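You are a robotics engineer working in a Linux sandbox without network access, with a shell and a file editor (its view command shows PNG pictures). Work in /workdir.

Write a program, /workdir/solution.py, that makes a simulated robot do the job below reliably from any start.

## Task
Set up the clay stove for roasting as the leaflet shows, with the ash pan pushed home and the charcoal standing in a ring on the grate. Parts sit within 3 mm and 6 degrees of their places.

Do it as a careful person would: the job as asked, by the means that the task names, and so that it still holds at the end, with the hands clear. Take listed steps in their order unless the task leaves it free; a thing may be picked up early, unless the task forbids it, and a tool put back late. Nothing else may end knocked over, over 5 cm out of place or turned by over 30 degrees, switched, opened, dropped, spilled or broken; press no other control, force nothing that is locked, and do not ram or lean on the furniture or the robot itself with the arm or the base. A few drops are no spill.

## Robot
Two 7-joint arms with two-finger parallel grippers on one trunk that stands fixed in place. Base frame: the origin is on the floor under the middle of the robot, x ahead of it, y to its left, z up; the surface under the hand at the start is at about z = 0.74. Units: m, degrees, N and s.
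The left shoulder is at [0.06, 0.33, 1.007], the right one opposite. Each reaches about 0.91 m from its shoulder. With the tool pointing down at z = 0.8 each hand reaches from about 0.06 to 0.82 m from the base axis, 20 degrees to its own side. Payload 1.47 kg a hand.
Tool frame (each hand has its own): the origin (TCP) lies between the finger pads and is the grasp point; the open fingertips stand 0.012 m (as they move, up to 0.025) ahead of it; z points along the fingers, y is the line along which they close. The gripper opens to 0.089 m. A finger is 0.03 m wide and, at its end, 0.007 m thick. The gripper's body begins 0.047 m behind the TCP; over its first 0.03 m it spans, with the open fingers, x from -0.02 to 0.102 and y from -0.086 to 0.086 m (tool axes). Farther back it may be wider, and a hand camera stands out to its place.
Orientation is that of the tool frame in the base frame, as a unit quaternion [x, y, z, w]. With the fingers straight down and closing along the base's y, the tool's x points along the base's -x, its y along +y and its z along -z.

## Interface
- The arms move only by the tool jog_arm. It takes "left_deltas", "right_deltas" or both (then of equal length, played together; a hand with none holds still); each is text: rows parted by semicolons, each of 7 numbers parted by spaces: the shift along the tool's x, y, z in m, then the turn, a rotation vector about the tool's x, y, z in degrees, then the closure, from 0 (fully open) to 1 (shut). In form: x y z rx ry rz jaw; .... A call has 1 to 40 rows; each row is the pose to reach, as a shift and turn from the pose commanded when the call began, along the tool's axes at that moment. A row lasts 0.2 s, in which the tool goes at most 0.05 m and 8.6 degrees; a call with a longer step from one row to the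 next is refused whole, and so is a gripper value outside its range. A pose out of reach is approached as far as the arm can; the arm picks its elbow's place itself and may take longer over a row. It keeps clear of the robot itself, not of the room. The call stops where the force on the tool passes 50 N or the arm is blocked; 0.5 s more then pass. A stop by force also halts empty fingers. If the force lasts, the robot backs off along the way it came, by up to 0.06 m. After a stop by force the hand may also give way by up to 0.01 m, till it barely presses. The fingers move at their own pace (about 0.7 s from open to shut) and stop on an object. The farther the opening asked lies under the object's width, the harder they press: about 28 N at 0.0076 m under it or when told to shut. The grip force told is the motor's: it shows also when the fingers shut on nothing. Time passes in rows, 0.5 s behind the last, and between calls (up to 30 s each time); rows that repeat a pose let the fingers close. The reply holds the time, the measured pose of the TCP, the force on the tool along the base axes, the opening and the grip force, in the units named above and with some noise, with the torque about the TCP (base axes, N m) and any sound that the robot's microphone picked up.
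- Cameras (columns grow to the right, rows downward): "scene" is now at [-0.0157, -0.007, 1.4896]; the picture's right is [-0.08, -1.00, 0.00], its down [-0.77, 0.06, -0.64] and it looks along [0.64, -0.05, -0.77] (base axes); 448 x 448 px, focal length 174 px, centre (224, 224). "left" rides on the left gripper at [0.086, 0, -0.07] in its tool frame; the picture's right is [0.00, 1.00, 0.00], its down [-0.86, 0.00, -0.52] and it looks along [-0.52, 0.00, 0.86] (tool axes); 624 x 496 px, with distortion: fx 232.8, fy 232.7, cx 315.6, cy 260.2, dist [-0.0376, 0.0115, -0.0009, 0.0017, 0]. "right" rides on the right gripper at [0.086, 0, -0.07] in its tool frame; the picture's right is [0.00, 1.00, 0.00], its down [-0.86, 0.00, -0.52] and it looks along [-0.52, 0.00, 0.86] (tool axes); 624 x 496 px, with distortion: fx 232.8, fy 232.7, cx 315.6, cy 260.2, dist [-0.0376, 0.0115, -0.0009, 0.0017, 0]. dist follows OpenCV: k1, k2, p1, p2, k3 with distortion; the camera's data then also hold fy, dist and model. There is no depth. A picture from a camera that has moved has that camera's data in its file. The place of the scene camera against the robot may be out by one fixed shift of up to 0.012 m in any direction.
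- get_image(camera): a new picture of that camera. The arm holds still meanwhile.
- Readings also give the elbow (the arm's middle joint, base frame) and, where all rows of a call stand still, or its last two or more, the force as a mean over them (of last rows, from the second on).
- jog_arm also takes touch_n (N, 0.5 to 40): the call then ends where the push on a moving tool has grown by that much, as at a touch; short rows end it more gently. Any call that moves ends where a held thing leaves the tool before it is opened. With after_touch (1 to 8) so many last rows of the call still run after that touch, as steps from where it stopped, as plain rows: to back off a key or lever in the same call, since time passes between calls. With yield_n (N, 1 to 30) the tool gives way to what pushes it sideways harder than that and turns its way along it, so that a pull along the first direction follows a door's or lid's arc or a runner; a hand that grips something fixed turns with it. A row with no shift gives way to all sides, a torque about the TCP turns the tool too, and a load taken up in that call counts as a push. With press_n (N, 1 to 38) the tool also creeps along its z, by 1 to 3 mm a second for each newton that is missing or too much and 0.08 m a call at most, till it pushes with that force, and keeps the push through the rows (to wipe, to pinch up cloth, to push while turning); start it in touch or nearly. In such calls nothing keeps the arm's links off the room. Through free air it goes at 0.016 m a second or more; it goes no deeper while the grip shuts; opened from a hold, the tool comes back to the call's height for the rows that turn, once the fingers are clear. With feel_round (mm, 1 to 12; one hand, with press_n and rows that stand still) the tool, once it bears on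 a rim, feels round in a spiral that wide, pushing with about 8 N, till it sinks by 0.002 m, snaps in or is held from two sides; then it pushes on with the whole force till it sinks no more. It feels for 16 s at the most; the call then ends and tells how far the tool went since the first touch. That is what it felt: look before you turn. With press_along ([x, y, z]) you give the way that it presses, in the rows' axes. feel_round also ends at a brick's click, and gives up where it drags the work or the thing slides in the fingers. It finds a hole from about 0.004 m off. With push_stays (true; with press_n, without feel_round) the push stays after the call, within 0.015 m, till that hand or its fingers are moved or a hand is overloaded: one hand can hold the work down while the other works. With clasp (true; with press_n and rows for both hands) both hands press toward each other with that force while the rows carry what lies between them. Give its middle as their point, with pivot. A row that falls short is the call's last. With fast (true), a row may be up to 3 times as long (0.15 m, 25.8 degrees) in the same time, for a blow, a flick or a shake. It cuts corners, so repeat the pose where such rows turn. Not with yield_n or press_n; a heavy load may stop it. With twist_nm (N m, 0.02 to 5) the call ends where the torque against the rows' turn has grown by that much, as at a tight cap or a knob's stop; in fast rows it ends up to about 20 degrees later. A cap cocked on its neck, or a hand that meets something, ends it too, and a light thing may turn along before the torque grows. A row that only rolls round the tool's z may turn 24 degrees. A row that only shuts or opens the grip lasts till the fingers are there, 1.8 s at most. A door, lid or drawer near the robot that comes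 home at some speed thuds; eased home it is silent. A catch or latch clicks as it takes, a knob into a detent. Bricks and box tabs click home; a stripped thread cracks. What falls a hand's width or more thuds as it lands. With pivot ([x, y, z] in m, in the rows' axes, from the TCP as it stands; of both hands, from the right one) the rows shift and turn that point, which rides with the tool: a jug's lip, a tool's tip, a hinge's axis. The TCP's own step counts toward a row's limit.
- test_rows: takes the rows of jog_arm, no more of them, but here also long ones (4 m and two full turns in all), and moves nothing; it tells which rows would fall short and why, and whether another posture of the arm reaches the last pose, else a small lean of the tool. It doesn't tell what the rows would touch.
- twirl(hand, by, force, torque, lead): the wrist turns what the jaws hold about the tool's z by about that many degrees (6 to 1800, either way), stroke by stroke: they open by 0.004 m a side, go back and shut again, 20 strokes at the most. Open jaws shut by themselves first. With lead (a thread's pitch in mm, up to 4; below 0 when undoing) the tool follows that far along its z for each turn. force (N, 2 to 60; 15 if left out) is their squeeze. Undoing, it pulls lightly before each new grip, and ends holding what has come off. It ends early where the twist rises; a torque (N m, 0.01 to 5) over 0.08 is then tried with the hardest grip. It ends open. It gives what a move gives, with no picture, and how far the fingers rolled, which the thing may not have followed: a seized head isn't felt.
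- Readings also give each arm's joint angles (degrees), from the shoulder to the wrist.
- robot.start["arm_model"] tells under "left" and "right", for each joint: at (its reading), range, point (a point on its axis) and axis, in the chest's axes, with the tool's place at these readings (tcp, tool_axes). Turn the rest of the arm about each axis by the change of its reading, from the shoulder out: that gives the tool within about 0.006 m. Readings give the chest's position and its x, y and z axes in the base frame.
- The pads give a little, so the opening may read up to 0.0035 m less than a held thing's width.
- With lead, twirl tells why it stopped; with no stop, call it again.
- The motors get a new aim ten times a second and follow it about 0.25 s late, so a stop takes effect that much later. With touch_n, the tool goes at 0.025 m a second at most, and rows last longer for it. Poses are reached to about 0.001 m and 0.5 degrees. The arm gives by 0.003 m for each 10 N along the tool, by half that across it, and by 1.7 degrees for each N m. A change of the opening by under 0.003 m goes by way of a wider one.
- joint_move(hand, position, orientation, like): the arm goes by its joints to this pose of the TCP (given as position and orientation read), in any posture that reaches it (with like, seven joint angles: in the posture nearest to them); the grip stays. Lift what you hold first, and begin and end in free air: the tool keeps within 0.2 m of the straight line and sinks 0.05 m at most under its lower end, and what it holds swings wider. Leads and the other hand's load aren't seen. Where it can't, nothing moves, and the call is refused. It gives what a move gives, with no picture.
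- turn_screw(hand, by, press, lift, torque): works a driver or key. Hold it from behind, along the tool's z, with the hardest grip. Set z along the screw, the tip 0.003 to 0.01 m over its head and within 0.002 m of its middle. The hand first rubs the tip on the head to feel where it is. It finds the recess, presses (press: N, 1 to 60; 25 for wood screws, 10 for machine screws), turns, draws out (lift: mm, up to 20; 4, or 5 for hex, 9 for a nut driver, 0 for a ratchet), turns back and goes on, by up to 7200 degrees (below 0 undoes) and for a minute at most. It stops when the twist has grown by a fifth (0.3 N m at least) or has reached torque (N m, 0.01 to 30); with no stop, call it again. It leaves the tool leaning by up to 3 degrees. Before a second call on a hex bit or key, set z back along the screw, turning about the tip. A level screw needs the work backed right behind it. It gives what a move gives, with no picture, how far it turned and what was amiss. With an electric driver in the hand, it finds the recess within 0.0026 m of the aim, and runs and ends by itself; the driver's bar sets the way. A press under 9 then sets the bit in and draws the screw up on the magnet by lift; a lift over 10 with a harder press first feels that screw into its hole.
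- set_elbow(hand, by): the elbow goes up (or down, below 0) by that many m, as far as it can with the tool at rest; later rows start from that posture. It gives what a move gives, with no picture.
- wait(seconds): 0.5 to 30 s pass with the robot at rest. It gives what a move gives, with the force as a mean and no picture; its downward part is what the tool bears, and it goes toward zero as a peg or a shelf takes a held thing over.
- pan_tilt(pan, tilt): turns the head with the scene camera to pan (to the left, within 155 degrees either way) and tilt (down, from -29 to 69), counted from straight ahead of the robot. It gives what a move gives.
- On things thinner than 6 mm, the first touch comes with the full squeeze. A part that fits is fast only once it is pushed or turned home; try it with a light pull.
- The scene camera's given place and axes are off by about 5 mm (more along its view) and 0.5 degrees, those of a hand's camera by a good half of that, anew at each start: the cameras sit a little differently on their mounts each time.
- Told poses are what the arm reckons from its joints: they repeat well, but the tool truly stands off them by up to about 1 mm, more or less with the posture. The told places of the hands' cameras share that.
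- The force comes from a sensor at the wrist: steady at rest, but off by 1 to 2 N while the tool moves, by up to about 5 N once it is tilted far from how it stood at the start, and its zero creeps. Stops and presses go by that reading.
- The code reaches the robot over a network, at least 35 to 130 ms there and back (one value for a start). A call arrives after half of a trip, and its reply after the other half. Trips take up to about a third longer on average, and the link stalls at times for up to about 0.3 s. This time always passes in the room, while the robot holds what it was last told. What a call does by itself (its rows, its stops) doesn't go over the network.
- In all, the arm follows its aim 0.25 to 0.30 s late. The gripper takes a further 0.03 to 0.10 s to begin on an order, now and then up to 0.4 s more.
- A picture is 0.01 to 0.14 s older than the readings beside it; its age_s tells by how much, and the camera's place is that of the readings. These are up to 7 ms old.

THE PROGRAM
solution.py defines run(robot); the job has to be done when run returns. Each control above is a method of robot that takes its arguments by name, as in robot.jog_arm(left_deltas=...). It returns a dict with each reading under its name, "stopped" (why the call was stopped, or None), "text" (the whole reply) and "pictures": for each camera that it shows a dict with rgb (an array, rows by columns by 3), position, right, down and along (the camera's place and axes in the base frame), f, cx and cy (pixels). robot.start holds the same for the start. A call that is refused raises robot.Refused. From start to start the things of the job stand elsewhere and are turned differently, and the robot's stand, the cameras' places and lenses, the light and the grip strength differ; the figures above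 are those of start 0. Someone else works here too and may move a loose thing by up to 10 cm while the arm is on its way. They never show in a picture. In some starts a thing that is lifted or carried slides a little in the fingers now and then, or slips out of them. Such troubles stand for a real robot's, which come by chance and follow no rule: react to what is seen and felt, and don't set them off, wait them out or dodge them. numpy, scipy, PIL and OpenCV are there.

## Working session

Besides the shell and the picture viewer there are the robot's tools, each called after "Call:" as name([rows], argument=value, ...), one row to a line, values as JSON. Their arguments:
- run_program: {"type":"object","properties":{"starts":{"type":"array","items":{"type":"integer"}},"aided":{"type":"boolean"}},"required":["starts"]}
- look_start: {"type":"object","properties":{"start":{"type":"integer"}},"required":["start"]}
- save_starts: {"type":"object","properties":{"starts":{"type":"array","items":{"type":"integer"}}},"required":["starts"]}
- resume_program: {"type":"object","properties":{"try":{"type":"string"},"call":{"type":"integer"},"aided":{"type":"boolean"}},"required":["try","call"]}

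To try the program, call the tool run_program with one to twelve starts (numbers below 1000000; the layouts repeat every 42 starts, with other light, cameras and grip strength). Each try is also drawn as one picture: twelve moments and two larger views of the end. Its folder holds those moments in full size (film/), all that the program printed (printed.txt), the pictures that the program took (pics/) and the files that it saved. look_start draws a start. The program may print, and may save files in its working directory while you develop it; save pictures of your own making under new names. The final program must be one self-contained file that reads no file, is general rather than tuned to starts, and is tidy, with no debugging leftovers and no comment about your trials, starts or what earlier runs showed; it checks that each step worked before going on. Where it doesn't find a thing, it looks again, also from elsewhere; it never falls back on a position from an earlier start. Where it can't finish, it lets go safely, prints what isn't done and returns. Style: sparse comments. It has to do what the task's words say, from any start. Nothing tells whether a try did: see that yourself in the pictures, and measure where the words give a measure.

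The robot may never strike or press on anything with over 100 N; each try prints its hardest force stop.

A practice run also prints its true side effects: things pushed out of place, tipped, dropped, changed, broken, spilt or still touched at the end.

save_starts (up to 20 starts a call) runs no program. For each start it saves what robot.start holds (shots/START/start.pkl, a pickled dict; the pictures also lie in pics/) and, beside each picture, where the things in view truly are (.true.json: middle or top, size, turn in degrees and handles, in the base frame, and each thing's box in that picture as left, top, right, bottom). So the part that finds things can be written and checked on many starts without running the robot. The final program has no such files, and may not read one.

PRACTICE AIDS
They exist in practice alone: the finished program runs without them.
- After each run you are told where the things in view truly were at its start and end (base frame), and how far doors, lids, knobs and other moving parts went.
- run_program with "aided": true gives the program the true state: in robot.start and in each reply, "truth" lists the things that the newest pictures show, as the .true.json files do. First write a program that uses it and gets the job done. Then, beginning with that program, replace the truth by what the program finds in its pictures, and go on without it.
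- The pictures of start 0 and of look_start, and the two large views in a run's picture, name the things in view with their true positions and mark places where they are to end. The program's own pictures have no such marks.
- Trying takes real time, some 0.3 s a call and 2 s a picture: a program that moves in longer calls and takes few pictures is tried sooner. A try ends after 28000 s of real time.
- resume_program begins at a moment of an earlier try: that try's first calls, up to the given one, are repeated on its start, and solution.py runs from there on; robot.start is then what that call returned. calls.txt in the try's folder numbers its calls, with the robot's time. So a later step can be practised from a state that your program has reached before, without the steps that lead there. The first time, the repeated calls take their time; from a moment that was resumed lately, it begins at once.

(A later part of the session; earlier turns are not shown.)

```bash
cd /workdir; cat src/s2_view.py src/s3_things.py
```

```text
# ---------------------------------------------------------------- pictures and edges

DARK, LIGHT, CLAY, PLAIN, EITHER, COAL = range(6)


def camera_pose(picture):
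    axes = np.array([picture[key] for key in ('right', 'down', 'along')]).T
    return frame(picture['position'], Rotation.from_matrix(axes).as_matrix())


class View:
    """One picture of a hand camera, with the pose and opening of the hand that took it."""

    def __init__(self, picture, tool, width, mount):
        self.rgb = picture['rgb']
        self.told = camera_pose(picture)
        self.focal = np.array([picture['f'], picture.get('fy', picture['f'])])
        self.centre = np.array([picture['cx'], picture['cy']])
        self.dist = picture.get('dist', np.zeros(5))
        self.tool, self.width = tool, width
        self.remount(mount)

    def remount(self, mount):
        self.pose = self.told @ mount
        self.eye = self.pose[:3, 3]
        self.__dict__.pop('free', None)

    def project(self, points):
        local = (points - self.eye) @ self.pose[:3, :3]
        depth = np.maximum(local[..., 2], 0.5 * np.hypot(local[..., 0], local[..., 1]) + 1e-9)
        x, y = local[..., 0] / depth, local[..., 1] / depth
        k1, k2, p1, p2, k3 = self.dist
        r2 = x * x + y * y
        gain = 1 + r2 * (k1 + r2 * (k2 + r2 * k3))
        u = x * gain + 2 * p1 * x * y + p2 * (r2 + 2 * x * x)
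        v = y * gain + p1 * (r2 + 2 * y * y) + 2 * p2 * x * y
        return np.stack([u, v], -1) * self.focal + self.centre

    def cover(self, bodies, grow=3):
        """Mask of the pixels that show any of these convex bodies."""
        mask = np.zeros(self.rgb.shape[:2], np.uint8)
        for corners in bodies:
            cv2.fillConvexPoly(mask, cv2.convexHull(np.round(self.project(corners)).astype(np.int32)), 1)
        return cv2.dilate(mask, np.ones((2 * grow + 1,) * 2, np.uint8))

    @cached_property
    def free(self):
        bodies = [carried(self.tool, np.vstack(part)) for part in hand_parts(round(self.width, 4))[:14]]
        mask = 1 - self.cover(bodies)
        mask[:3] = mask[-3:] = mask[:, :3] = mask[:, -3:] = 0
        return mask

    @cached_property
    def colours(self):
        """Brightness, redness and greyness, with the camera's colour cast taken out."""
        rgb = self.rgb.astype(np.float32)
        some = rgb[::4, ::4].reshape(-1, 3)
        level = some.mean(1)
        grey = some[(level > 45) & (level < 235) & (some[:, 0] < 1.35 * some[:, 2])]
        if len(grey) > 100:
            rgb /= np.median(grey / grey.mean(1, keepdims=True), 0)
        red, blue = rgb[..., 0], rgb[..., 2]
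        return np.dstack([rgb.mean(2), red - blue, blue - 0.45 * red])

    @cached_property
    def grain(self):
        rough = cv2.GaussianBlur(self.colours, (0, 0), 0.7) - cv2.GaussianBlur(self.colours, (0, 0), 2.0)
        return 1.5 * np.median(np.abs(rough[::3, ::3]), (0, 1)) + 0.3

    @staticmethod
    def read(image, pixels, smooth=True):
        pixels = pixels.astype(np.float32)
        return cv2.remap(image, pixels[..., 0], pixels[..., 1], cv2.INTER_LINEAR if smooth else cv2.INTER_NEAREST)


def lines(starts, ends, outward, cue):
    """Straight edges as rows of start, end, direction to the outside and what the inside looks like."""
    starts = np.atleast_2d(starts)
    return np.c_[starts, np.atleast_2d(ends), np.broadcast_to(outward, starts.shape), np.full(len(starts), cue)]


def loop(outline, z, cue):
    starts = at_height(outline, z)
    ends = np.roll(starts, -1, 0)
    return lines(starts, ends, np.cross(ends - starts, UP), cue)


def prism(outline, z0, z1, eye, cue, crease=None):
    """The outline of a prism as seen from eye and, with crease, the near edges of its top."""
    low, high = loop(outline, z0, cue), loop(outline, z1, cue)
    facing = np.einsum('ij,ij->i', eye - low[:, :3], low[:, 6:9]) > 0
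    middle = np.r_[outline.mean(0), (z0 + z1) / 2]
    sides = facing != np.roll(facing, 1)
    edges = np.vstack([high[facing != (eye[2] > z1)], low[facing != (eye[2] < z0)],
                       lines(low[sides, :3], high[sides, :3], UP, cue)])
    edges[:, 6:9] = (edges[:, :3] + edges[:, 3:6]) / 2 - middle
    if crease is None or eye[2] < z1:
        return edges
    high[:, 9] = crease
    return np.vstack([edges, high[facing]])


def spread(view, edges, pose, spacing):
    """Points along the edges, with their pixels and the outward normals in the picture."""
    length = np.linalg.norm(view.project(carried(pose, edges[:, 3:6])) - view.project(carried(pose, edges[:, :3])), axis=1)
    marks = np.arange(spacing / 2, length.sum(), spacing)
    which = np.searchsorted(np.cumsum(length), marks)
    edges = edges[which]
    along = edges[:, 3:6] - edges[:, :3]
    points = edges[:, 3:6] - along * ((np.cumsum(length)[which] - marks) / length[which])[:, None]
    pixels, ahead, outside = (view.project(carried(pose, points + step)) for step in (0, 0.01 * along, 0.001 * edges[:, 6:9]))
    normals = (ahead - pixels)[:, ::-1] * (1, -1)
    normals /= np.linalg.norm(normals, axis=1, keepdims=True) + 1e-12
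    normals *= np.where(np.sum(normals * (outside - pixels), 1) < 0, -1, 1)[:, None]
    return points, pixels, normals, edges[:, 9].astype(int)


def find_edges(view, edges, pose, reach, mask):
    """For points on the model's edges: the nearest clear edge in the picture, across the edge."""
    points, pixels, normals, cues = spread(view, edges, pose, 2.5)
    if len(points):
        seen = view.read(mask, pixels[:, None], False)[:, 0] > 0
        points, pixels, normals, cues = points[seen], pixels[seen], normals[seen], cues[seen]
    if not len(points):
        return points, pixels, normals, np.zeros(0)
    offsets = np.arange(-reach - 1.5, reach + 1.51, 0.5)
    across = pixels[:, None] + normals[:, None] * offsets[:, None]
    sideways = (normals[:, ::-1] * (1, -1))[:, None]
    colours = sum(view.read(view.colours, across + step * sideways) for step in (-1, 0, 1)) / 3
    rows = np.arange(len(points))
    channel = np.array([0, 0, 1, 1, 0, 2])[cues]
    profile = colours[rows, :, channel]
    rise = profile[:, 4:] - profile[:, :-4]
    rise = np.where((cues == EITHER)[:, None], np.abs(rise), rise * np.array([1, -1, -1, 1, 1, -1])[cues, None])
    strength = rise / (view.grain[channel][:, None] + 0.012 * colours[:, 2:-2, 0])
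    peak = (rise[:, 1:-1] >= rise[:, :-2]) & (rise[:, 1:-1] > rise[:, 2:])
    merit = np.sqrt(np.maximum(strength[:, 1:-1], 0)) * peak * np.exp(-0.7 * (offsets[3:-3] / reach) ** 2)
    best = merit.argmax(1) + 1
    before, top, after = (rise[rows, best + k] for k in (-1, 0, 1))
    offset = offsets[2:-2][best] + np.clip(0.25 * (after - before) / (2 * top - before - after + 1e-6), -0.25, 0.25)
    weight = np.clip((strength[rows, best] - 1.2) / 4, 0, 1) * peak[rows, best - 1]
    return points, pixels + normals * offset[:, None], normals, weight


def fit(views, model, place, leeway, reaches, masks=None):
    """Moves a model until its edges lie on those in the pictures.

    place(values, view) is the model's pose for a twist, whose six values may be about leeway in size.
    Returns the twist and the share of the visible edges that were found.
    """
    leeway = np.array(leeway, float)
    loose = np.flatnonzero(leeway)
    values = np.zeros(6)
    masks = masks or [view.free for view in views]
    for reach in reaches:
        found = []
        for view, mask in zip(views, masks):
            pose = place(values, view)
            found.append(find_edges(view, model(carried(inverse(pose), view.eye)), pose, reach, mask))
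        weight = np.concatenate([edges[3] for edges in found])
        if len(weight) < 12:
            return values, 0.0

        def misses(values):
            return np.concatenate([np.sum((view.project(carried(place(values, view), points)) - pixels) * normals, 1)
                                   for view, (points, pixels, normals, _) in zip(views, found)])

        miss = misses(values)
        slope = np.array([(misses(values + 1e-5 * np.eye(6)[k]) - miss) / 1e-5 for k in loose]).T
        prior = np.diag(1 / leeway[loose] ** 2)
        step = np.zeros(len(loose))
        for scale in np.geomspace(reach, max(0.5, reach / 5), 5):
            trust = weight / (1 + ((miss + slope @ step) / scale) ** 2) ** 2
            step = -np.linalg.solve(slope.T @ (slope * trust[:, None]) + prior,
                                    slope.T @ (trust * miss) + prior @ values[loose])
        values[loose] += step
    return values, float(np.mean(np.minimum(2 * weight, 1) * (np.abs(miss + slope @ step) < 1.2)))


def finger_edges(width):
    half, tip = width / 2, fingertip(width)
    rows = np.array([[-15.3, 0.2, -34, -15.3, 0.2, -3, 0, -1, 0], [-12, 0.2, -0.7, 12, 0.2, -0.7, 0, -1, 1],
                     [15, 2.5, -1.8, 15, 5.5, -1.8, 0, 0, 1], [15.3, 6.9, -8, 15.3, 6.9, -3, 0, 1, 0],
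                     [7.4, 13.8, -26, 7.4, 13.8, -12, 0, 1, 0]])
    starts, ends = rows[:, :3] / 1000 + (0, half, tip), rows[:, 3:6] / 1000 + (0, half, tip)
    return np.vstack([lines(starts * flip, ends * flip, rows[:, 6:] * flip, DARK) for flip in ((1, 1, 1), (1, -1, 1))])


def calibrate(views):
    """How the camera truly sits on its hand, from where the fingers show in its pictures."""
    everywhere = [np.ones(view.rgb.shape[:2], np.uint8) for view in views]
    edges = finger_edges(np.median([view.width for view in views]))
    mount = np.eye(4)
    for turn, reaches in ((0, (24, 16, 10, 6, 4)), (0.003, (4, 2.5, 2))):
        for view in views:
            view.remount(mount)
        values, share = fit(views, lambda eye: edges, lambda x, view: view.pose @ twist(x) @ inverse(view.pose) @ view.tool,
                            (0.003, 0.003, 0.006, turn, turn, turn), reaches, everywhere)
        mount = mount @ inverse(twist(values))
    return mount, share


# ---------------------------------------------------------------- the things

@dataclass(frozen=True, eq=False)
class Kind:
    """A sort of thing, in a frame at the middle of its foot.

    period is the turn after which it looks the same, solids are its convex parts, and bulks are upright
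    obstacles around it: rows of two ends on top, a radius and, for a ring wall, the ring's radius.
    """
    name: str
    period: float
    edges: Callable
    solids: list
    bulks: list


@dataclass(eq=False)
class Thing:
    kind: Kind
    pose: np.ndarray

    @property
    def place(self):
        return self.pose[:3, 3]

    @property
    def yaw(self):
        return yaw_of(self.pose)

    @property
    def lying(self):
        return tilt_of(self.pose) > 50

    @property
    def inverted(self):
        return tilt_of(self.pose) > 130

    def solids(self):
        return [carried(self.pose, solid) for solid in self.kind.solids]

    def middle(self):
        return self.solids()[0].mean(0)

    def bulks(self):
        rows = np.array(self.kind.bulks, float)
        a, b = carried(self.pose, rows[:, :3]), carried(self.pose, rows[:, 3:6])
        top = np.maximum(a[:, 2], b[:, 2]) + (rows[:, 6] + rows[:, 7]) * math.sin(math.radians(tilt_of(self.pose)))
        return np.c_[a[:, :2], b[:, :2], rows[:, 6:], top]


def block(outline, z0, z1):
    return np.vstack([at_height(outline, z0), at_height(outline, z1)])


def post(radius, top, centre=(0, 0), ring=0.0):
    return (*centre, top, *centre, top, radius, ring)


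def bar(start, end, radius, top):
    return (*start, top, *end, top, radius, 0)


PINS = polygon(0.0875, 3, 90)
HEXAGON = polygon(0.0178, 6, 30)
BORE = loop(polygon(0.0039, 12), 0.0547, DARK)
HANDLE = rectangle(-0.0087, 0.0087, -0.0885, -0.0637)
PAN_MOUTH = loop(rectangle(-0.0251, 0.0251, -0.0281, 0.0862), 0.0254, DARK)
GRATE_HOLES = np.vstack([loop(polygon(0.0033, 8, 0, hole), 0.0128, DARK)
                         for hole in np.vstack([polygon(0.024, 6), polygon(0.0468, 12)])])
GRILL_RING = np.vstack([loop(polygon(0.0981, 48), 0.0026, EITHER), loop(polygon(0.079, 48), 0.002, EITHER)])
TRAY_OUTLINE = rectangle(-0.128, 0.128, -0.168, 0.168)
BOARD = np.array([[-0.208, -0.075, 0.002], [0.208, -0.075, 0.002], [0.208, 0.075, 0.265], [-0.208, 0.075, 0.265]])


def stove_edges(eye, pins=PINS):
    return np.vstack([loop(polygon(0.0776, 60), 0.1498, DARK), prism(polygon(0.0984, 60), 0.1325, 0.148, eye, CLAY)] +
                     [prism(polygon(0.0037, 8, 0, pin), 0.150, 0.159, eye, PLAIN) for pin in pins])


def pan_edges(eye):
    return np.vstack([PAN_MOUTH, handle_edges(eye)])


def grate_edges(eye):
    return np.vstack([prism(polygon(0.0636, 48), 0.004, 0.013, eye, CLAY), GRATE_HOLES])


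def briquette_edges(eye):
    outline = prism(HEXAGON, 0, 0.0547, eye, DARK)
    return np.vstack([outline, BORE]) if 0.08 < eye[2] < 0.2 else outline


def briquette_top(eye):
    return np.vstack([loop(HEXAGON, 0.0547, COAL), BORE])


def handle_edges(eye):
    return prism(HANDLE, 0.0023, 0.0257, eye, CLAY)


def handle_end(eye):
    return prism(HANDLE.clip(max=(1, -0.088)), 0.0023, 0.0262, eye, CLAY)


def rest_edges(eye):
    edges = prism(polygon(0.012, 20), 0, 0.0236, eye, CLAY)
    edges[:, [0, 1, 3, 4]] *= 1 - 4.6 * edges[:, [2, 2, 5, 5]]
    return edges


def rest_top(eye):
    edges = rest_edges(eye)
    return edges[edges[:, 2] > 0.02]


def grill_edges(eye):
    rows = [GRILL_RING]
    for y in np.arange(-4, 5) * 0.017:
        x = math.sqrt(0.074 ** 2 - y ** 2)
        rows += [lines((-x, y + side * 0.0018, 0.003), (x, y + side * 0.0018, 0.003), (0, side, 0), EITHER) for side in (1, -1)]
    return np.vstack(rows)


def tray_edges(eye):
    return loop(TRAY_OUTLINE, 0.0134, DARK)


def leaflet_edges(eye):
    ends = np.roll(BOARD, -1, 0)
    return lines(BOARD, ends, (BOARD + ends) / 2 - BOARD.mean(0), EITHER)


STOVE = Kind('stove', 360, stove_edges,
             [np.vstack([at_height(polygon(0.075, 24), 0), block(polygon(0.0995, 24), 0.13, 0.15)])],
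             [post(0.011, 0.150, ring=0.088), post(0.077, 0.075)] + [post(0.004, 0.162, pin) for pin in PINS])
PAN = Kind('ash pan', 360, pan_edges, [block(rectangle(-0.028, 0.028, -0.031, 0.089), 0, 0.026), block(HANDLE, 0.002, 0.026)],
           [bar((x, -0.022), (x, 0.08), 0.0105, 0.026) for x in (-0.018, 0, 0.018)] + [bar((0, -0.082), (0, -0.03), 0.01, 0.026)])
GRATE = Kind('grate', 60, grate_edges, [block(polygon(0.064, 24), 0, 0.013), block(polygon(0.009, 8), 0.013, 0.034)],
             [post(0.064, 0.013), post(0.009, 0.034)])
BRIQUETTE = Kind('briquette', 60, briquette_edges, [block(HEXAGON, 0, 0.055)], [(0, 0, 0, 0, 0, 0.055, 0.0175, 0)])
REST = Kind('pot rest', 20, rest_edges, [block(polygon(0.0123, 12), 0, 0.024)], [(0, 0, 0, 0, 0, 0.024, 0.0125, 0)])
GRILL = Kind('grill', 180, grill_edges, [block(polygon(0.098, 24), 0, 0.004), block(rectangle(-0.016, 0.016, -0.004, 0.004), 0, 0.028)],
             [post(0.098, 0.004), bar((-0.013, 0), (0.013, 0), 0.005, 0.028)])
TRAY = Kind('tray', 180, tray_edges, [block(TRAY_OUTLINE, 0, 0.014)],
            [bar(a, b, 0.005, 0.014) for a, b in zip(0.975 * TRAY_OUTLINE, 0.975 * np.roll(TRAY_OUTLINE, 1, 0))] +
            [bar((x, -0.125), (x, 0.125), 0.042, 0.005) for x in (-0.08, -0.027, 0.027, 0.08)])
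LEAFLET = Kind('leaflet', 360, leaflet_edges, [np.vstack([BOARD, at_height(BOARD[2:, :2], 0)])],
               [bar((-0.21, y), (0.21, y), 0.015, 0.265 * (y + 0.09) / 0.15) for y in np.arange(-0.07, 0.075, 0.02)])


def end_over_end(kind):
    return frame((0, 0, kind.solids[0][:, 2].max()), np.diag([1.0, -1.0, -1.0]))


def on_its_side(kind):
    radius, _, height = kind.solids[0].max(0)
    return frame((-height / 2, 0, radius), spin((0, 1, 0), math.pi / 2))


def nudged(pose, values):
    """The pose after a twist along the base's axes, about its own origin."""
    return frame(pose[:3, 3] + values[:3], twist(values)[:3, :3] @ pose[:3, :3])


def refit(thing, views, leeway, reaches, screens=(), edges=None):
    """The thing where these pictures show it, and how well it fits; screens are things that hide parts of them."""
    masks = [view.free & (1 - view.cover([solid for screen in screens for solid in screen.solids()])) for view in views]
    values, share = fit(views, edges or thing.kind.edges, lambda x, view: nudged(thing.pose, x), leeway, reaches, masks)
    return Thing(thing.kind, nudged(thing.pose, values)), share


def hole_down(rest, views, masks):
    """The pot rest, turned end over end if the pictures show its hole at the top or its foot without one."""
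    other = Thing(REST, rest.pose @ end_over_end(REST))
    rings = at_height(np.vstack([polygon(0.002, 8), polygon(0.0085, 8)]), 0)
    evidence = 0.0
    for (view, mask), (end, sign) in itertools.product(zip(views, masks), ((rest, 1), (other, -1))):
        eye = carried(inverse(end.pose), view.eye)
        pixels = view.project(carried(end.pose, rings))[None]
        if unit(eye)[2] < -0.4 and view.read(mask, pixels, False).all():
            light = view.read(view.colours, pixels)[0, :, 0] + 5
            evidence += sign * (0.82 - light[:8].mean() / np.median(light[8:])) * (unit(eye)[2] / np.linalg.norm(eye)) ** 2
    return other if evidence < 0 else rest
```

```bash
cd /workdir; cat src/s4_survey.py dev/rec.py; cat tools/tr.sh; cat tools/show.py; cat tools/data.py; cat tools/mock.py; cat tools/mockall.sh
```

```text
# ---------------------------------------------------------------- finding the things

LOOSE = (0.006, 0.006, 0, 0, 0, 0.2)
SNUG = (0.002, 0.002, 0, 0, 0, 0.1)


def floor_at(place, trays):
    inside = any(np.all(np.abs(carried(inverse(tray.pose), np.r_[place[:2], 0])[:2]) < TRAY_OUTLINE[2]) for tray in trays)
    return TRAY_FLOOR if inside else TABLE


class Survey:
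    """What several pictures agree on, laid out on a grid over the table."""

    STEP = 0.003
    GRID = np.stack(np.meshgrid(np.arange(0.1, 1.1, STEP), np.arange(-0.9, 0.9, STEP), indexing='ij'), -1)

    def __init__(self, views, trays=()):
        self.views, self.trays = views, list(trays)
        self.screens, self.fields, self.masks = [], {}, {view: view.free for view in views}

    def hide(self, thing):
        self.screens.append(thing)
        self.fields.clear()
        self.masks = {view: mask & (1 - view.cover(thing.solids())) for view, mask in self.masks.items()}

    def gather(self, z, reading):
        """The mean, over the pictures that see it, of a reading for each grid point at height z."""
        points = np.dstack([self.GRID, np.full(self.GRID.shape[:2], z)]).astype(np.float32)
        total, weights = 0, 0.3
        for view in self.views:
            pixels = view.project(points)
            seen = cv2.erode(view.read(self.masks[view], pixels, False), np.ones((3, 3), np.uint8))
            weight = seen * np.minimum(1, 0.4 ** 3 / (np.sum((points - view.eye) ** 2, -1) + 1e-6) ** 1.5)
            total, weights = total + weight * reading(view, pixels), weights + weight
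        return total / weights

    def clay(self, z):
        def reading(view, pixels):
            colours = view.read(view.colours, pixels)
            return np.clip((colours[..., 1] / (colours[..., 0] + 15) - 0.2) / 0.25, 0, 1)
        return self.gather(z, reading).astype(np.float32)

    def soot(self, z):
        def reading(view, pixels):
            light = cv2.GaussianBlur(view.colours[..., 0], (0, 0), 1.5)
            around = cv2.morphologyEx(light, cv2.MORPH_CLOSE, np.ones((51, 51), np.uint8))
            return view.read(np.clip((0.75 - light / (around + 5)) / 0.3, 0, 1), pixels)
        return self.gather(z, reading).astype(np.float32)

    def field(self, z):
        """Edges at height z, as complex numbers of twice their normal's angle."""
        def reading(view, pixels):
            light = view.read(np.log(cv2.GaussianBlur(view.colours[..., 0], (0, 0), 0.8) + 10), pixels)
            slope = cv2.Sobel(light, -1, 0, 1) + 1j * cv2.Sobel(light, -1, 1, 0)
            return slope ** 2 / (np.abs(slope) ** 2 + 0.1)
        if z not in self.fields:
            self.fields[z] = ndimage.gaussian_filter(self.gather(z, reading), 0.8).astype(np.complex64)
        return self.fields[z]

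    def cell(self, places):
        index = np.round((np.asarray(places)[..., :2] - self.GRID[0, 0]) / self.STEP).astype(int)
        return index[..., 0] * self.GRID.shape[1] + index[..., 1]

    def support(self, edges, z, places, yaws):
        """How well level edges at height z are borne out, for each yaw and place."""
        lengths = np.linalg.norm(edges[:, 3:5] - edges[:, :2], axis=1)
        marks = np.linspace(0, lengths.sum(), 61)[1:] - lengths.sum() / 120
        which = np.searchsorted(np.cumsum(lengths), marks)
        along = (edges[which, 3:5] - edges[which, :2]) @ (1, 1j) / lengths[which]
        points = edges[which, 3:5] @ (1, 1j) - along * (np.cumsum(lengths)[which] - marks)
        field, cells, scores = self.field(z).ravel(), self.cell(places), []
        for turn in np.exp(1j * np.radians(yaws)):
            steps = self.cell(self.GRID[0, 0] + np.c_[(points * turn).real, (points * turn).imag])
            scores.append((field.take(cells[:, None] + steps, mode='clip') @ -np.conj(along * turn) ** 2).real / len(steps))
        return np.array(scores)

    def spots(self, layer, inner, outer, count):
        """Where a layer is high between the radii of inner and low between those of outer."""
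        reach = np.arange(-round(outer[1] / self.STEP), round(outer[1] / self.STEP) + 1) * self.STEP
        radius = np.hypot(*np.meshgrid(reach, reach))
        plus, minus = ((radius >= low) & (radius <= high) for low, high in (inner, outer))
        score = cv2.filter2D(layer, -1, plus / plus.sum() - minus / minus.sum())
        peaks = (score == ndimage.maximum_filter(score, 2 * round(inner[1] / self.STEP) + 3)) & (score > 0.15)
        return self.GRID[peaks][np.argsort(-score[peaks])[:count]]

    def nearest(self, place, count=4):
        """The pictures that show a place best."""
        around = place + at_height(polygon(0.02, 6), 0)
        merits = [view.read(self.masks[view], view.project(around)[None], False).mean() / np.linalg.norm(view.eye - place)
                  for view in self.views]
        return [self.views[k] for k in np.argsort(merits)[::-1][:count] if merits[k] > 0]

    def peaks(self, edges, z, yaws, count, gap):
        """The best places and yaws anywhere for level edges, at least gap apart."""
        places = self.GRID[::2, ::2].reshape(-1, 2)
        scores = self.support(edges, z, places, yaws)
        best, found = scores.max(0), []
        for _ in range(count):
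            k = best.argmax()
            found.append((places[k], yaws[scores[:, k].argmax()]))
            best[np.linalg.norm(places - places[k], axis=1) < gap] = -1
        return found

    def settle(self, kind, poses, leeway, reaches, **options):
        """The best fit among some guesses, with its share."""
        fits = [(Thing(kind, pose), 0.0) for pose in poses[:1]]
        for pose in poses:
            thing = Thing(kind, pose)
            views = self.nearest(thing.middle(), 4 if kind in (BRIQUETTE, REST) else 6)
            if views:
                fits.append(refit(thing, views, leeway, reaches, self.screens, **options))
        return max(fits, key=lambda fitted: fitted[1], default=(None, 0.0))

    def stove(self, yaw=0.0, pins=PINS):
        """The stove, its bare pins nearest to where they would be at this yaw."""
        guesses = [upright((*place, TABLE)) for place in self.spots(self.clay(TABLE + 0.15), (0.08, 0.097), (0.105, 0.125), 3)]
        stove, share = self.settle(STOVE, guesses, (0.01, 0.01, 0, 0, 0, 0), (10, 5, 3), edges=lambda eye: stove_edges(eye, []))
        if share < 0.4:
            return None
        track = stove.place + at_height(polygon(0.0875, 360, yaw - 60), 0.152)
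        total, weights = 0, 0.1
        for view in self.nearest(stove.place + 0.15 * UP, 6):
            pixels = view.project(track)[None]
            colours, seen = view.read(view.colours, pixels)[0], view.read(view.free, pixels, False)[0]
            red = colours[:, 1] / (colours[:, 0] + 15)
            total, weights = total + (ndimage.median_filter(red, 21, mode='wrap') - red) * seen, weights + seen
        dips = ndimage.gaussian_filter1d(total / weights, 1.5, mode='wrap')
        if len(pins):
            yaw += sum(np.roll(dips, -round(bearing(pin)))[:120] for pin in pins).argmax() - 60
        return self.settle(STOVE, [upright(stove.place, yaw)], (0.003, 0.003, 0, 0, 0, 0.03), (3, 2),
                           edges=lambda eye: stove_edges(eye, pins))[0]

    def leaflet(self):
        left, right = BOARD[0], BOARD[1]
        foot = lines([left, left, right], [right, left + (0, 0.07, 0), right + (0, 0.07, 0)], UP, EITHER)
        guesses = [upright((*place, TABLE), yaw) for place, yaw in self.peaks(foot, TABLE + 0.003, np.arange(-130, -49, 2.5), 20, 0.025)]
        leaflet, share = self.settle(LEAFLET, guesses, (0.02, 0.02, 0, 0, 0, 0.03), (14, 7, 3))
        return leaflet if share > 0.4 else None

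    def find_trays(self):
        guesses = self.peaks(tray_edges(None), TRAY_RIM - 0.002, np.arange(0, 180, 3), 2, 0.24)
        fits = [self.settle(TRAY, [upright((*place, TABLE), yaw)], (0.005, 0.005, 0, 0, 0, 0.03), (5, 3)) for place, yaw in guesses]
        self.trays = [tray for tray, share in fits if share > 0.2]
        return self.trays

    def standing(self, place, yaw=0.0):
        return upright((*place[:2], floor_at(place, self.trays)), yaw)

    def grate(self):
        guesses = [self.standing(place) for place in self.spots(self.clay(TRAY_RIM + 0.002), (0, 0.06), (0.07, 0.085), 3)]
        grate, share = self.settle(GRATE, guesses, (0.01, 0.01, 0, 0, 0, 0), (8, 4), edges=lambda eye: grate_edges(eye)[:-len(GRATE_HOLES)])
        if share < 0.4:
            return None, 0.0
        return self.settle(GRATE, [self.standing(grate.place, yaw) for yaw in range(0, 60, 6)], SNUG, (2.5, 2))

    def grill(self):
        guesses = self.peaks(grill_edges(None), TRAY_FLOOR + 0.003, np.arange(0, 180, 6), 12, 0.008)
        return self.settle(GRILL, [self.standing(place, yaw) for place, yaw in guesses], LOOSE, (4, 2.5, 2))

    def pan(self):
        handle, yaws = np.r_[HANDLE.mean(0), 0], np.arange(0, 360, 4)
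        guesses = []
        for place in self.spots(self.clay(TRAY_RIM + 0.003), (0, 0.009), (0.021, 0.03), 10):
            scores = self.support(PAN_MOUTH - np.r_[handle, handle, 0, 0, 0, 0], TRAY_FLOOR + 0.023, place[None], yaws)
            yaw = yaws[scores.argmax()]
            guesses.append(self.standing(place - carried(upright((0, 0, 0), yaw), handle)[:2], yaw))
        return self.settle(PAN, guesses, LOOSE, (5, 3, 2))

    def pieces(self, kind):
        """Briquettes or pot rests, standing or lying, with the best fits first."""
        if kind is BRIQUETTE:
            places = self.spots(self.soot(TABLE + 0.024), (0, 0.014), (0.034, 0.045), 16)
        else:
            places = self.spots(self.clay(TABLE + 0.015), (0, 0.009), (0.021, 0.03), 10)
        fits = []
        for place in places:
            guesses = [self.standing(place, yaw) for yaw in np.arange(0, kind.period, 20)]
            thing, share = self.settle(kind, guesses, LOOSE, (6, 3, 2))
            if share < 0.85:
                guesses = [self.standing(place, yaw) @ on_its_side(kind) for yaw in range(0, 360 if kind is REST else 180, 30)]
                other, other_share = self.settle(kind, guesses, LOOSE, (6, 3, 2))
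                if other_share > share + 0.05:
                    thing, share = other, other_share
            fits.append((hole_down(thing, self.views, self.masks.values()) if kind is REST else thing, share))
        return sorted(fits, key=lambda fitted: -fitted[1])


def facing_door(stove, view):
    """The stove turned by the thirds that put the pan's rails where a view from above shows them, or None."""
    across, along = np.meshgrid(np.arange(-0.046, 0.0461, 0.001), np.arange(-0.032, 0.0321, 0.002))
    floor = np.dstack([across, along, np.full_like(across, 0.017)])
    poses, marks = [stove.pose @ upright((0, 0, 0), turn) for turn in (0, 120, 240)], []
    for pose in poses:
        profile = np.log(view.read(view.colours, view.project(carried(pose, floor)))[..., 0] + 8).mean(0)
        marks.append(np.abs(ndimage.gaussian_filter1d(profile, 1.2, order=2))[np.abs(np.abs(across[0]) - 0.0335) < 0.007].mean())
    return Thing(STOVE, poses[np.argmax(marks)]) if max(marks) > 1.8 * np.median(marks) else None


# ---- development recorder
import sys, pickle, time, traceback
_L = dict(views=[], fits=[], moves=[]); _T = []; _S = dict(t=0.0, truth=None)
def _who(n=2):
    f = sys._getframe(n)
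    while f.f_code.co_name.startswith(('<', '_')) or f.f_code.co_name in ('refit', 'overlook', 'arrive', 'jog', 'follow'): f = f.f_back
    return f.f_code.co_name
def _t(*a): _T.append(f"{_S['t']:6.1f} " + ' '.join(str(x) for x in a))
def _p(P): return f"({P[0,3]:.4f},{P[1,3]:.4f},{P[2,3]:.4f},{yaw_of(P):.1f})"
class _Robot:
    def __init__(s, r): s.r = r; s.start = r.start; s.Refused = r.Refused; s.n = 0
    def __getattr__(s, k):
        def f(**kw):
            s.n += 1
            try: r = getattr(s.r, k)(**kw)
            except s.Refused as e:
                _t('   REFUSED', k, str(e)[:200]); raise
            _S['t'] = r.get('time_s', _S['t'])
            if k == 'get_image': _S['truth'] = r.get('truth'); _S['pic'] = r['pictures'][kw['camera']]
            else:
                h = kw.get('hand') or ('left' if 'left_deltas' in kw else 'right')
                heard = [l for l in r['text'].split('\n') if 'heard' in l]
                _t(f'   #{s.n}', _who(), h[0], np.round(r[h + '_position'], 4).tolist(), 'w', r[h + '_width'], 'F', r[h + '_wrist_force'], 'M', r[h + '_moment'], 'j7', r[h + '_joint angles'][6],
                   ('TOUCH' if "row's line" in r['stopped'] else r['stopped'][:120]) if r['stopped'] else '', *heard)
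            return r
        return f
_look = Arm.look
def _look2(self, picture=None):
    v = _look(self, picture); p = dict(picture or _S['pic']); p['rgb'] = cv2.imencode('.png', p['rgb'])[1]
    v.index = len(_L['views']); _L['views'].append(dict(pic=p, hand=self.name, tool=v.tool, width=v.width, tag=_who(), truth=_S['truth']))
    _t('   view', v.index, self.name[0], _who()); return v
Arm.look = _look2
_refit, _fit = refit, fit
def refit(thing, views, *a, **k):
    r = _refit(thing, views, *a, **k); w = _who()
    if w != 'settle':
        _L['fits'].append(dict(who=w, kind=thing.kind.name, before=thing.pose, after=r[0].pose, share=r[1], views=[v.index for v in views]))
        d = inverse(thing.pose) @ r[0].pose
        _t('   fit', w, thing.kind.name, _p(r[0].pose), f'{r[1]:.2f}', 'd', np.round(d[:3, 3] * 1000, 1).tolist(), f'{yaw_of(d):.1f}')
    return r
def fit(views, *a, **k):
    r = _fit(views, *a, **k); w = sys._getframe(1).f_code.co_name
    if w in ('calibrate',):
        _t('   fit', w, np.round(r[0][:3] * 1000, 1).tolist(), np.round(np.degrees(r[0][3:]), 1).tolist(), f'{r[1]:.2f}')
    if w == 'in_hand': _S.setdefault('shares', []).append(round(r[1], 2))
    return r
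_in_hand = Job.in_hand
def _in_hand2(self, move, held, view):
    _S['shares'] = []; r = _in_hand(self, move, held, view); d = r @ inverse(held); x = np.r_[d[:3, 3], Rotation.from_matrix(d[:3, :3]).as_rotvec()]
    _t('   fit in_hand', np.round(x[:3] * 1000, 1).tolist(), np.round(np.degrees(x[3:]), 1).tolist(), _S['shares'])
    _L['fits'].append(dict(who='in_hand', kind=move.thing.kind.name, before=held, values=x, share=max(_S['shares']), views=[view.index])); return r
Job.in_hand = _in_hand2
_next = World.next_move
def _next2(self):
    t = time.process_time(); snap = [(th.kind.name, th.pose) for th in [self.stove, *self.fixtures, *self.loose]]; mv = _next(self)
    _L['moves'].append(dict(world=snap, seated=[SEATS.index(x) for x in self.seated]))
    if mv: _t('MOVE', mv.thing.kind.name, 'LYING' * mv.thing.lying, mv.arm.name, _p(mv.thing.pose), '->', _p(mv.goal), 'seat', SEATS.index(mv.seat) if mv.seat else None, 'pitch', round(180 - tilt_of(mv.thing.pose @ mv.grip.pose)), 'w', mv.grip.width, f'cost {mv.cost:.1f} {time.process_time() - t:.1f}s')
    else: _t('NO MOVE')
    return mv
World.next_move = _next2
_parts = Job.find_parts
def _parts2(self, survey, least):
    r = _parts(self, survey, least); _t('SURVEY', r, *[th.kind.name[:4] + 'L' * th.lying + 'I' * th.inverted + f'({th.place[0]:.3f},{th.place[1]:.3f},{th.yaw:.0f})' for th in [self.world.stove, *self.world.fixtures, *self.world.loose]]); return r
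Job.find_parts = _parts2
_print, _run, _init = print, run, Job.__init__
def print(*a): _t('PRINT', *a); _print(*a)
def _init2(self, robot): _init(self, robot); _S['job'] = self
Job.__init__ = _init2
def run(robot):
    _S['truth'] = robot.start.get('truth')
    try: _run(_Robot(robot))
    except Exception:
        _t(traceback.format_exc()); _print(traceback.format_exc()[-600:])
    finally:
        _L['mounts'] = {a.name: a.mount for a in _S['job'].arms}
        open('trace.txt', 'w').write('\n'.join(_T) + '\n'); pickle.dump(_L, open('log.pkl', 'wb'))
#!/bin/bash
# tr.sh run [from to] : overview, or the details between two times
f=$(ls -d /workdir/runs/$1)/trace.txt
if [ -z "$2" ]; then grep -E 'MOVE|PRINT|REFUSED|SURVEY False|Traceback|Error' $f | sed -E 's/,0\.7[0-9]{3},/,/g; s/0\.([0-9]{3})[0-9]/.\1/g; s/ w 0\.[0-9]+//; s/seat None/relay/' | cut -c1-${W:-130}
else awk -v a=$2 -v b=$3 '$1>=a && $1<=b' $f | grep -v 'inspect briq' | sed -E 's/ j7 [-0-9.]+//; s/0\.([0-9]{4})/.\1/g; s/, /,/g; s/  +/ /g' | cut -c1-${W:-190}; fi
"""show.py out run scale cols idx[:x,y,r] ... : views with the fits drawn (green), crop in upright (rotated) coordinates"""
import sys; sys.path.insert(0,'/workdir/tools')
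from data import *
m=module(); out,run,scale,cols=sys.argv[1],sys.argv[2],float(sys.argv[3]),int(sys.argv[4])
L,V=logged(m,run); ims=[]
for a in sys.argv[5:]:
    bare=a.endswith('b'); a=a.rstrip('b')
    i,*c=a.split(':'); v=V[int(i)]; items=[]
    for f in L['fits']:
        if f['views']==[v.index] and not bare:
            k=kindof(m,f['kind'])
            pose=v.tool@m.twist(f['values'])@f['before'] if f['who']=='in_hand' else f['after']
            e=k.edges
            if f['who']=='inspect': e=m.SEEN_SEATED.get(k,e)
            items.append((e(m.carried(m.inverse(pose),v.eye)),pose,(0,255,0) if f['who']!='in_hand' else (0,255,255)))
    crop=None
    if c: x,y,r=map(float,c[0].split(',')); crop=(623-x,495-y,r)
    ims.append(draw(m,v,items,scale,crop))
save(out,ims,cols)
import pickle, glob, numpy as np, cv2, os
from scipy.spatial.transform import Rotation
def module(*extra):
    import types, sys
    m=types.ModuleType('sol'); sys.modules['sol']=m
    for f in sorted(glob.glob('/workdir/src/s*.py')): exec(compile(open(f).read(),f,'exec'),m.__dict__)
    return m
def views(m,path,mounts=None):
    D=pickle.load(open(path,'rb')); out=[]
    for e in D['log']:
        p=dict(e['pic']); p['rgb']=cv2.imdecode(p['rgb'],1); h=e['hand']; r=e['read']
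        tool=m.frame(r[h+'_position'],Rotation.from_quat(r[h+'_orientation']).as_matrix())
        v=m.View(p,tool,r[h+'_width'],np.eye(4) if mounts is None else mounts[h]); v.hand=h; v.tag=e['tag']; v.truth=e['truth']; v.reading=r
        out.append(v)
    return out
def alltruth(V):
    T={}
    for v in V:
        for t in v.truth or []:
            if 'foot_top_z' not in t: continue
            if not any(k[0]==t['name'] and np.linalg.norm(np.array(k[1])-t['centre'])<0.004 for k in T): T[(t['name'],tuple(t['centre']))]=t
    return list(T.values())
def draw(m,v,items,scale=2,crop=None,gamma=0.7):
    im=cv2.resize((255*(v.rgb/255.)**gamma).astype(np.uint8),None,fx=scale,fy=scale,interpolation=cv2.INTER_CUBIC)
    for edges,pose,col in items:
        pts,px,n,c=m.spread(v,edges,pose,2.0)
        for p in px:
            q=(p+.5)*scale-.5
            if abs(q).max()<5000: cv2.circle(im,(int(q[0]*8),int(q[1]*8)),6,col,-1,cv2.LINE_AA,3)
    if crop is not None:
        x,y,r=crop; x=int(x*scale); y=int(y*scale); r=int(r*scale)
        im=cv2.getRectSubPix(im,(2*r,2*r),(x,y))
    return im[::-1,::-1]
def save(f,ims,cols=3):
    ims=[np.ascontiguousarray(i) for i in ims]
    while len(ims)%cols: ims.append(np.zeros_like(ims[0]))
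    cv2.imwrite('/workdir/v/'+f,np.vstack([np.hstack(ims[i:i+cols]) for i in range(0,len(ims),cols)])[:,:,::-1])

def calibrated(m,path):
    V=views(m,path)
    N=np.mean([m.inverse(v.tool)@v.told for v in V],0); N=m.frame(N[:3,3],Rotation.from_matrix(N[:3,:3]).as_matrix())
    for v in V: v.tool=v.told@m.inverse(N)
    for h in('left','right'):
        mount,sh=m.calibrate([v for v in V if v.hand==h and v.width>.08 and v.tag in('start','V1','V3','V4','park')][:5])
        for v in V:
            if v.hand==h: v.remount(mount)
    return V
def oldviews(m,pattern,hand=None):
    """single-picture pickles of the early experiments; width is guessed"""
    out=[]
    for f in sorted(glob.glob(pattern)):
        r=pickle.load(open(f,'rb')); h,p=list(r['pictures'].items())[0]
        if h=='scene': continue
        v=m.View(p,np.eye(4),0.0887,np.eye(4)); N=m.frame((0.0862,0,-0.069),np.array([[0,1,0],[-.8557,0,-.5175],[-.5175,0,.8557]]).T)
        v.tool=v.told@m.inverse(N); v.hand=h; v.tag=os.path.basename(f)[5:-4]; v.truth=r.get('truth'); out.append(v)
    return out
def tpose(m,t): return m.upright([*t['centre'][:2],t['foot_top_z'][0]],t['yaw'])
def ortho(m,v,T,z,w,h,res):
    gx,gy=np.meshgrid((np.arange(w)-w/2+.5)*res,-(np.arange(h)-h/2+.5)*res)
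    return v.read(v.rgb,v.project(m.carried(T,np.dstack([gx,gy,np.full_like(gx,z)]))))
def quick(m,k,tags=('start','V1','V2','V3','S0','V4','park')):
    f=f'/workdir/runs/010_start{k}/log.pkl'
    V=views(m,f,pickle.load(open('/workdir/dev/mounts.pkl','rb'))[f]); T=alltruth(V)
    return [v for v in V if v.tag in tags],T
STARTS=(44,46,47,50,55,57,60,66,68,75,80,83)

def logged(m,run):
    """views of a recorded run with the mounts that it found"""
    path=glob.glob(f'/workdir/runs/{run}*/log.pkl')[0] if not os.path.exists(run) else run
    L=pickle.load(open(path,'rb')); V=[]
    for i,e in enumerate(L['views']):
        p=dict(e['pic']); p['rgb']=cv2.imdecode(p['rgb'],1)
        v=m.View(p,e['tool'],e['width'],L['mounts'][e['hand']]); v.hand=e['hand']; v.tag=e['tag']; v.truth=e['truth']; v.index=i; V.append(v)
    return L,V
def kindof(m,name): return {k.name:k for k in (m.STOVE,m.PAN,m.GRATE,m.BRIQUETTE,m.REST,m.GRILL,m.TRAY,m.LEAFLET)}[name]
import sys; sys.path.insert(0,'/workdir/tools')
from data import *
import time,types,math
m=module()
L=pickle.load(open('/workdir/dev/layouts.pkl','rb'))
KINDS={'clay stove':m.STOVE,'ash pan':m.PAN,'clay grate':m.GRATE,'charcoal briquette':m.BRIQUETTE,'pot rest':m.REST,'round grill':m.GRILL,'charcoal tray':m.TRAY,'grill tray':m.TRAY}
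st=pickle.load(open('/workdir/shots/0/start.pkl','rb')); rb=types.SimpleNamespace(start=st)
def build(k,rng=None):
    W=m.World([m.Arm(rb,'left'),m.Arm(rb,'right')])
    for t in L[k]:
        if t['name'] not in KINDS: continue
        th=m.Thing(KINDS[t['name']],tpose(m,t))
        if th.kind is m.STOVE: W.stove=th
        elif th.kind is m.TRAY: W.fixtures.append(th)
        else: W.loose.append(th)
        if t['name']=='grill tray': W.fixtures.append(m.Thing(m.LEAFLET,m.upright((0.875 if t['centre'][0]<.644 else .925,t['centre'][1]+.02,.74),-90)))
    for kind,n in((m.BRIQUETTE,6),(m.REST,3)):
        while sum(t.kind is kind for t in W.loose)<n:
            for d in np.arange(.18,.3,.01):
                th=m.Thing(kind,m.upright(W.stove.place+d*m.heading(m.bearing(W.stove.place)),0))
                if m.gaps(th.solids()[0]+(0,0,.004),m.Scene(W.things()).bulks).min()>.005: break
            W.loose.append(th)
    return W
def pitch(P): return round(math.degrees(math.acos(min(1,-P[2,2]))))
def play(W,verbose=False):
    out=[]; s0=W.stove; worst=0
    for i in range(40):
        if not W.vacant(): break
        t=time.time(); mv=W.next_move(); worst=max(worst,time.time()-t)
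        if mv is None: out.append('STUCK-'+W.vacant()[0].kind.name); break
        c={m.STOVE:'S',m.PAN:'P',m.GRATE:'G',m.BRIQUETTE:'B',m.REST:'R',m.GRILL:'L'}[mv.thing.kind]
        p=pitch(mv.thing.pose@mv.grip.pose)
        out.append((c if mv.seat or c=='S' else '~'+c.lower())+mv.arm.name[0]+(str(p) if p else ''))
        if verbose: print(out[-1],np.round(mv.thing.place[:2],3),round(mv.thing.yaw),'->',np.round(mv.goal[:2,3],3),round(m.yaw_of(mv.goal)),round(mv.cost,1),round(time.time()-t,1))
        if c=='S': W.stove=m.Thing(m.STOVE,m.blend(W.stove.pose,mv.goal,.96)); continue
        W.loose.remove(min(W.loose,key=lambda t:m.apart(t.middle(),mv.thing.middle())))
        if mv.seat: W.seated.append(mv.seat)
        else: W.loose.append(m.Thing(mv.thing.kind,mv.goal))
    return f"{m.apart(s0.place,W.stove.place)*100:.0f}cm {m.wrap(W.stove.yaw-s0.yaw):.0f}d {worst:.0f}s "+' '.join(out)
if __name__=='__main__':
    ks=[int(a) for a in sys.argv[1:]]
    for k in ks: print(k,play(build(k),len(ks)==1),flush=True)
export OMP_NUM_THREADS=1
python /workdir/tools/mock.py $(seq 0 2 41) > /tmp/o0 2>&1 & python /workdir/tools/mock.py $(seq 1 2 41) > /tmp/o1 2>&1; wait; sort -n /tmp/o0 /tmp/o1
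```

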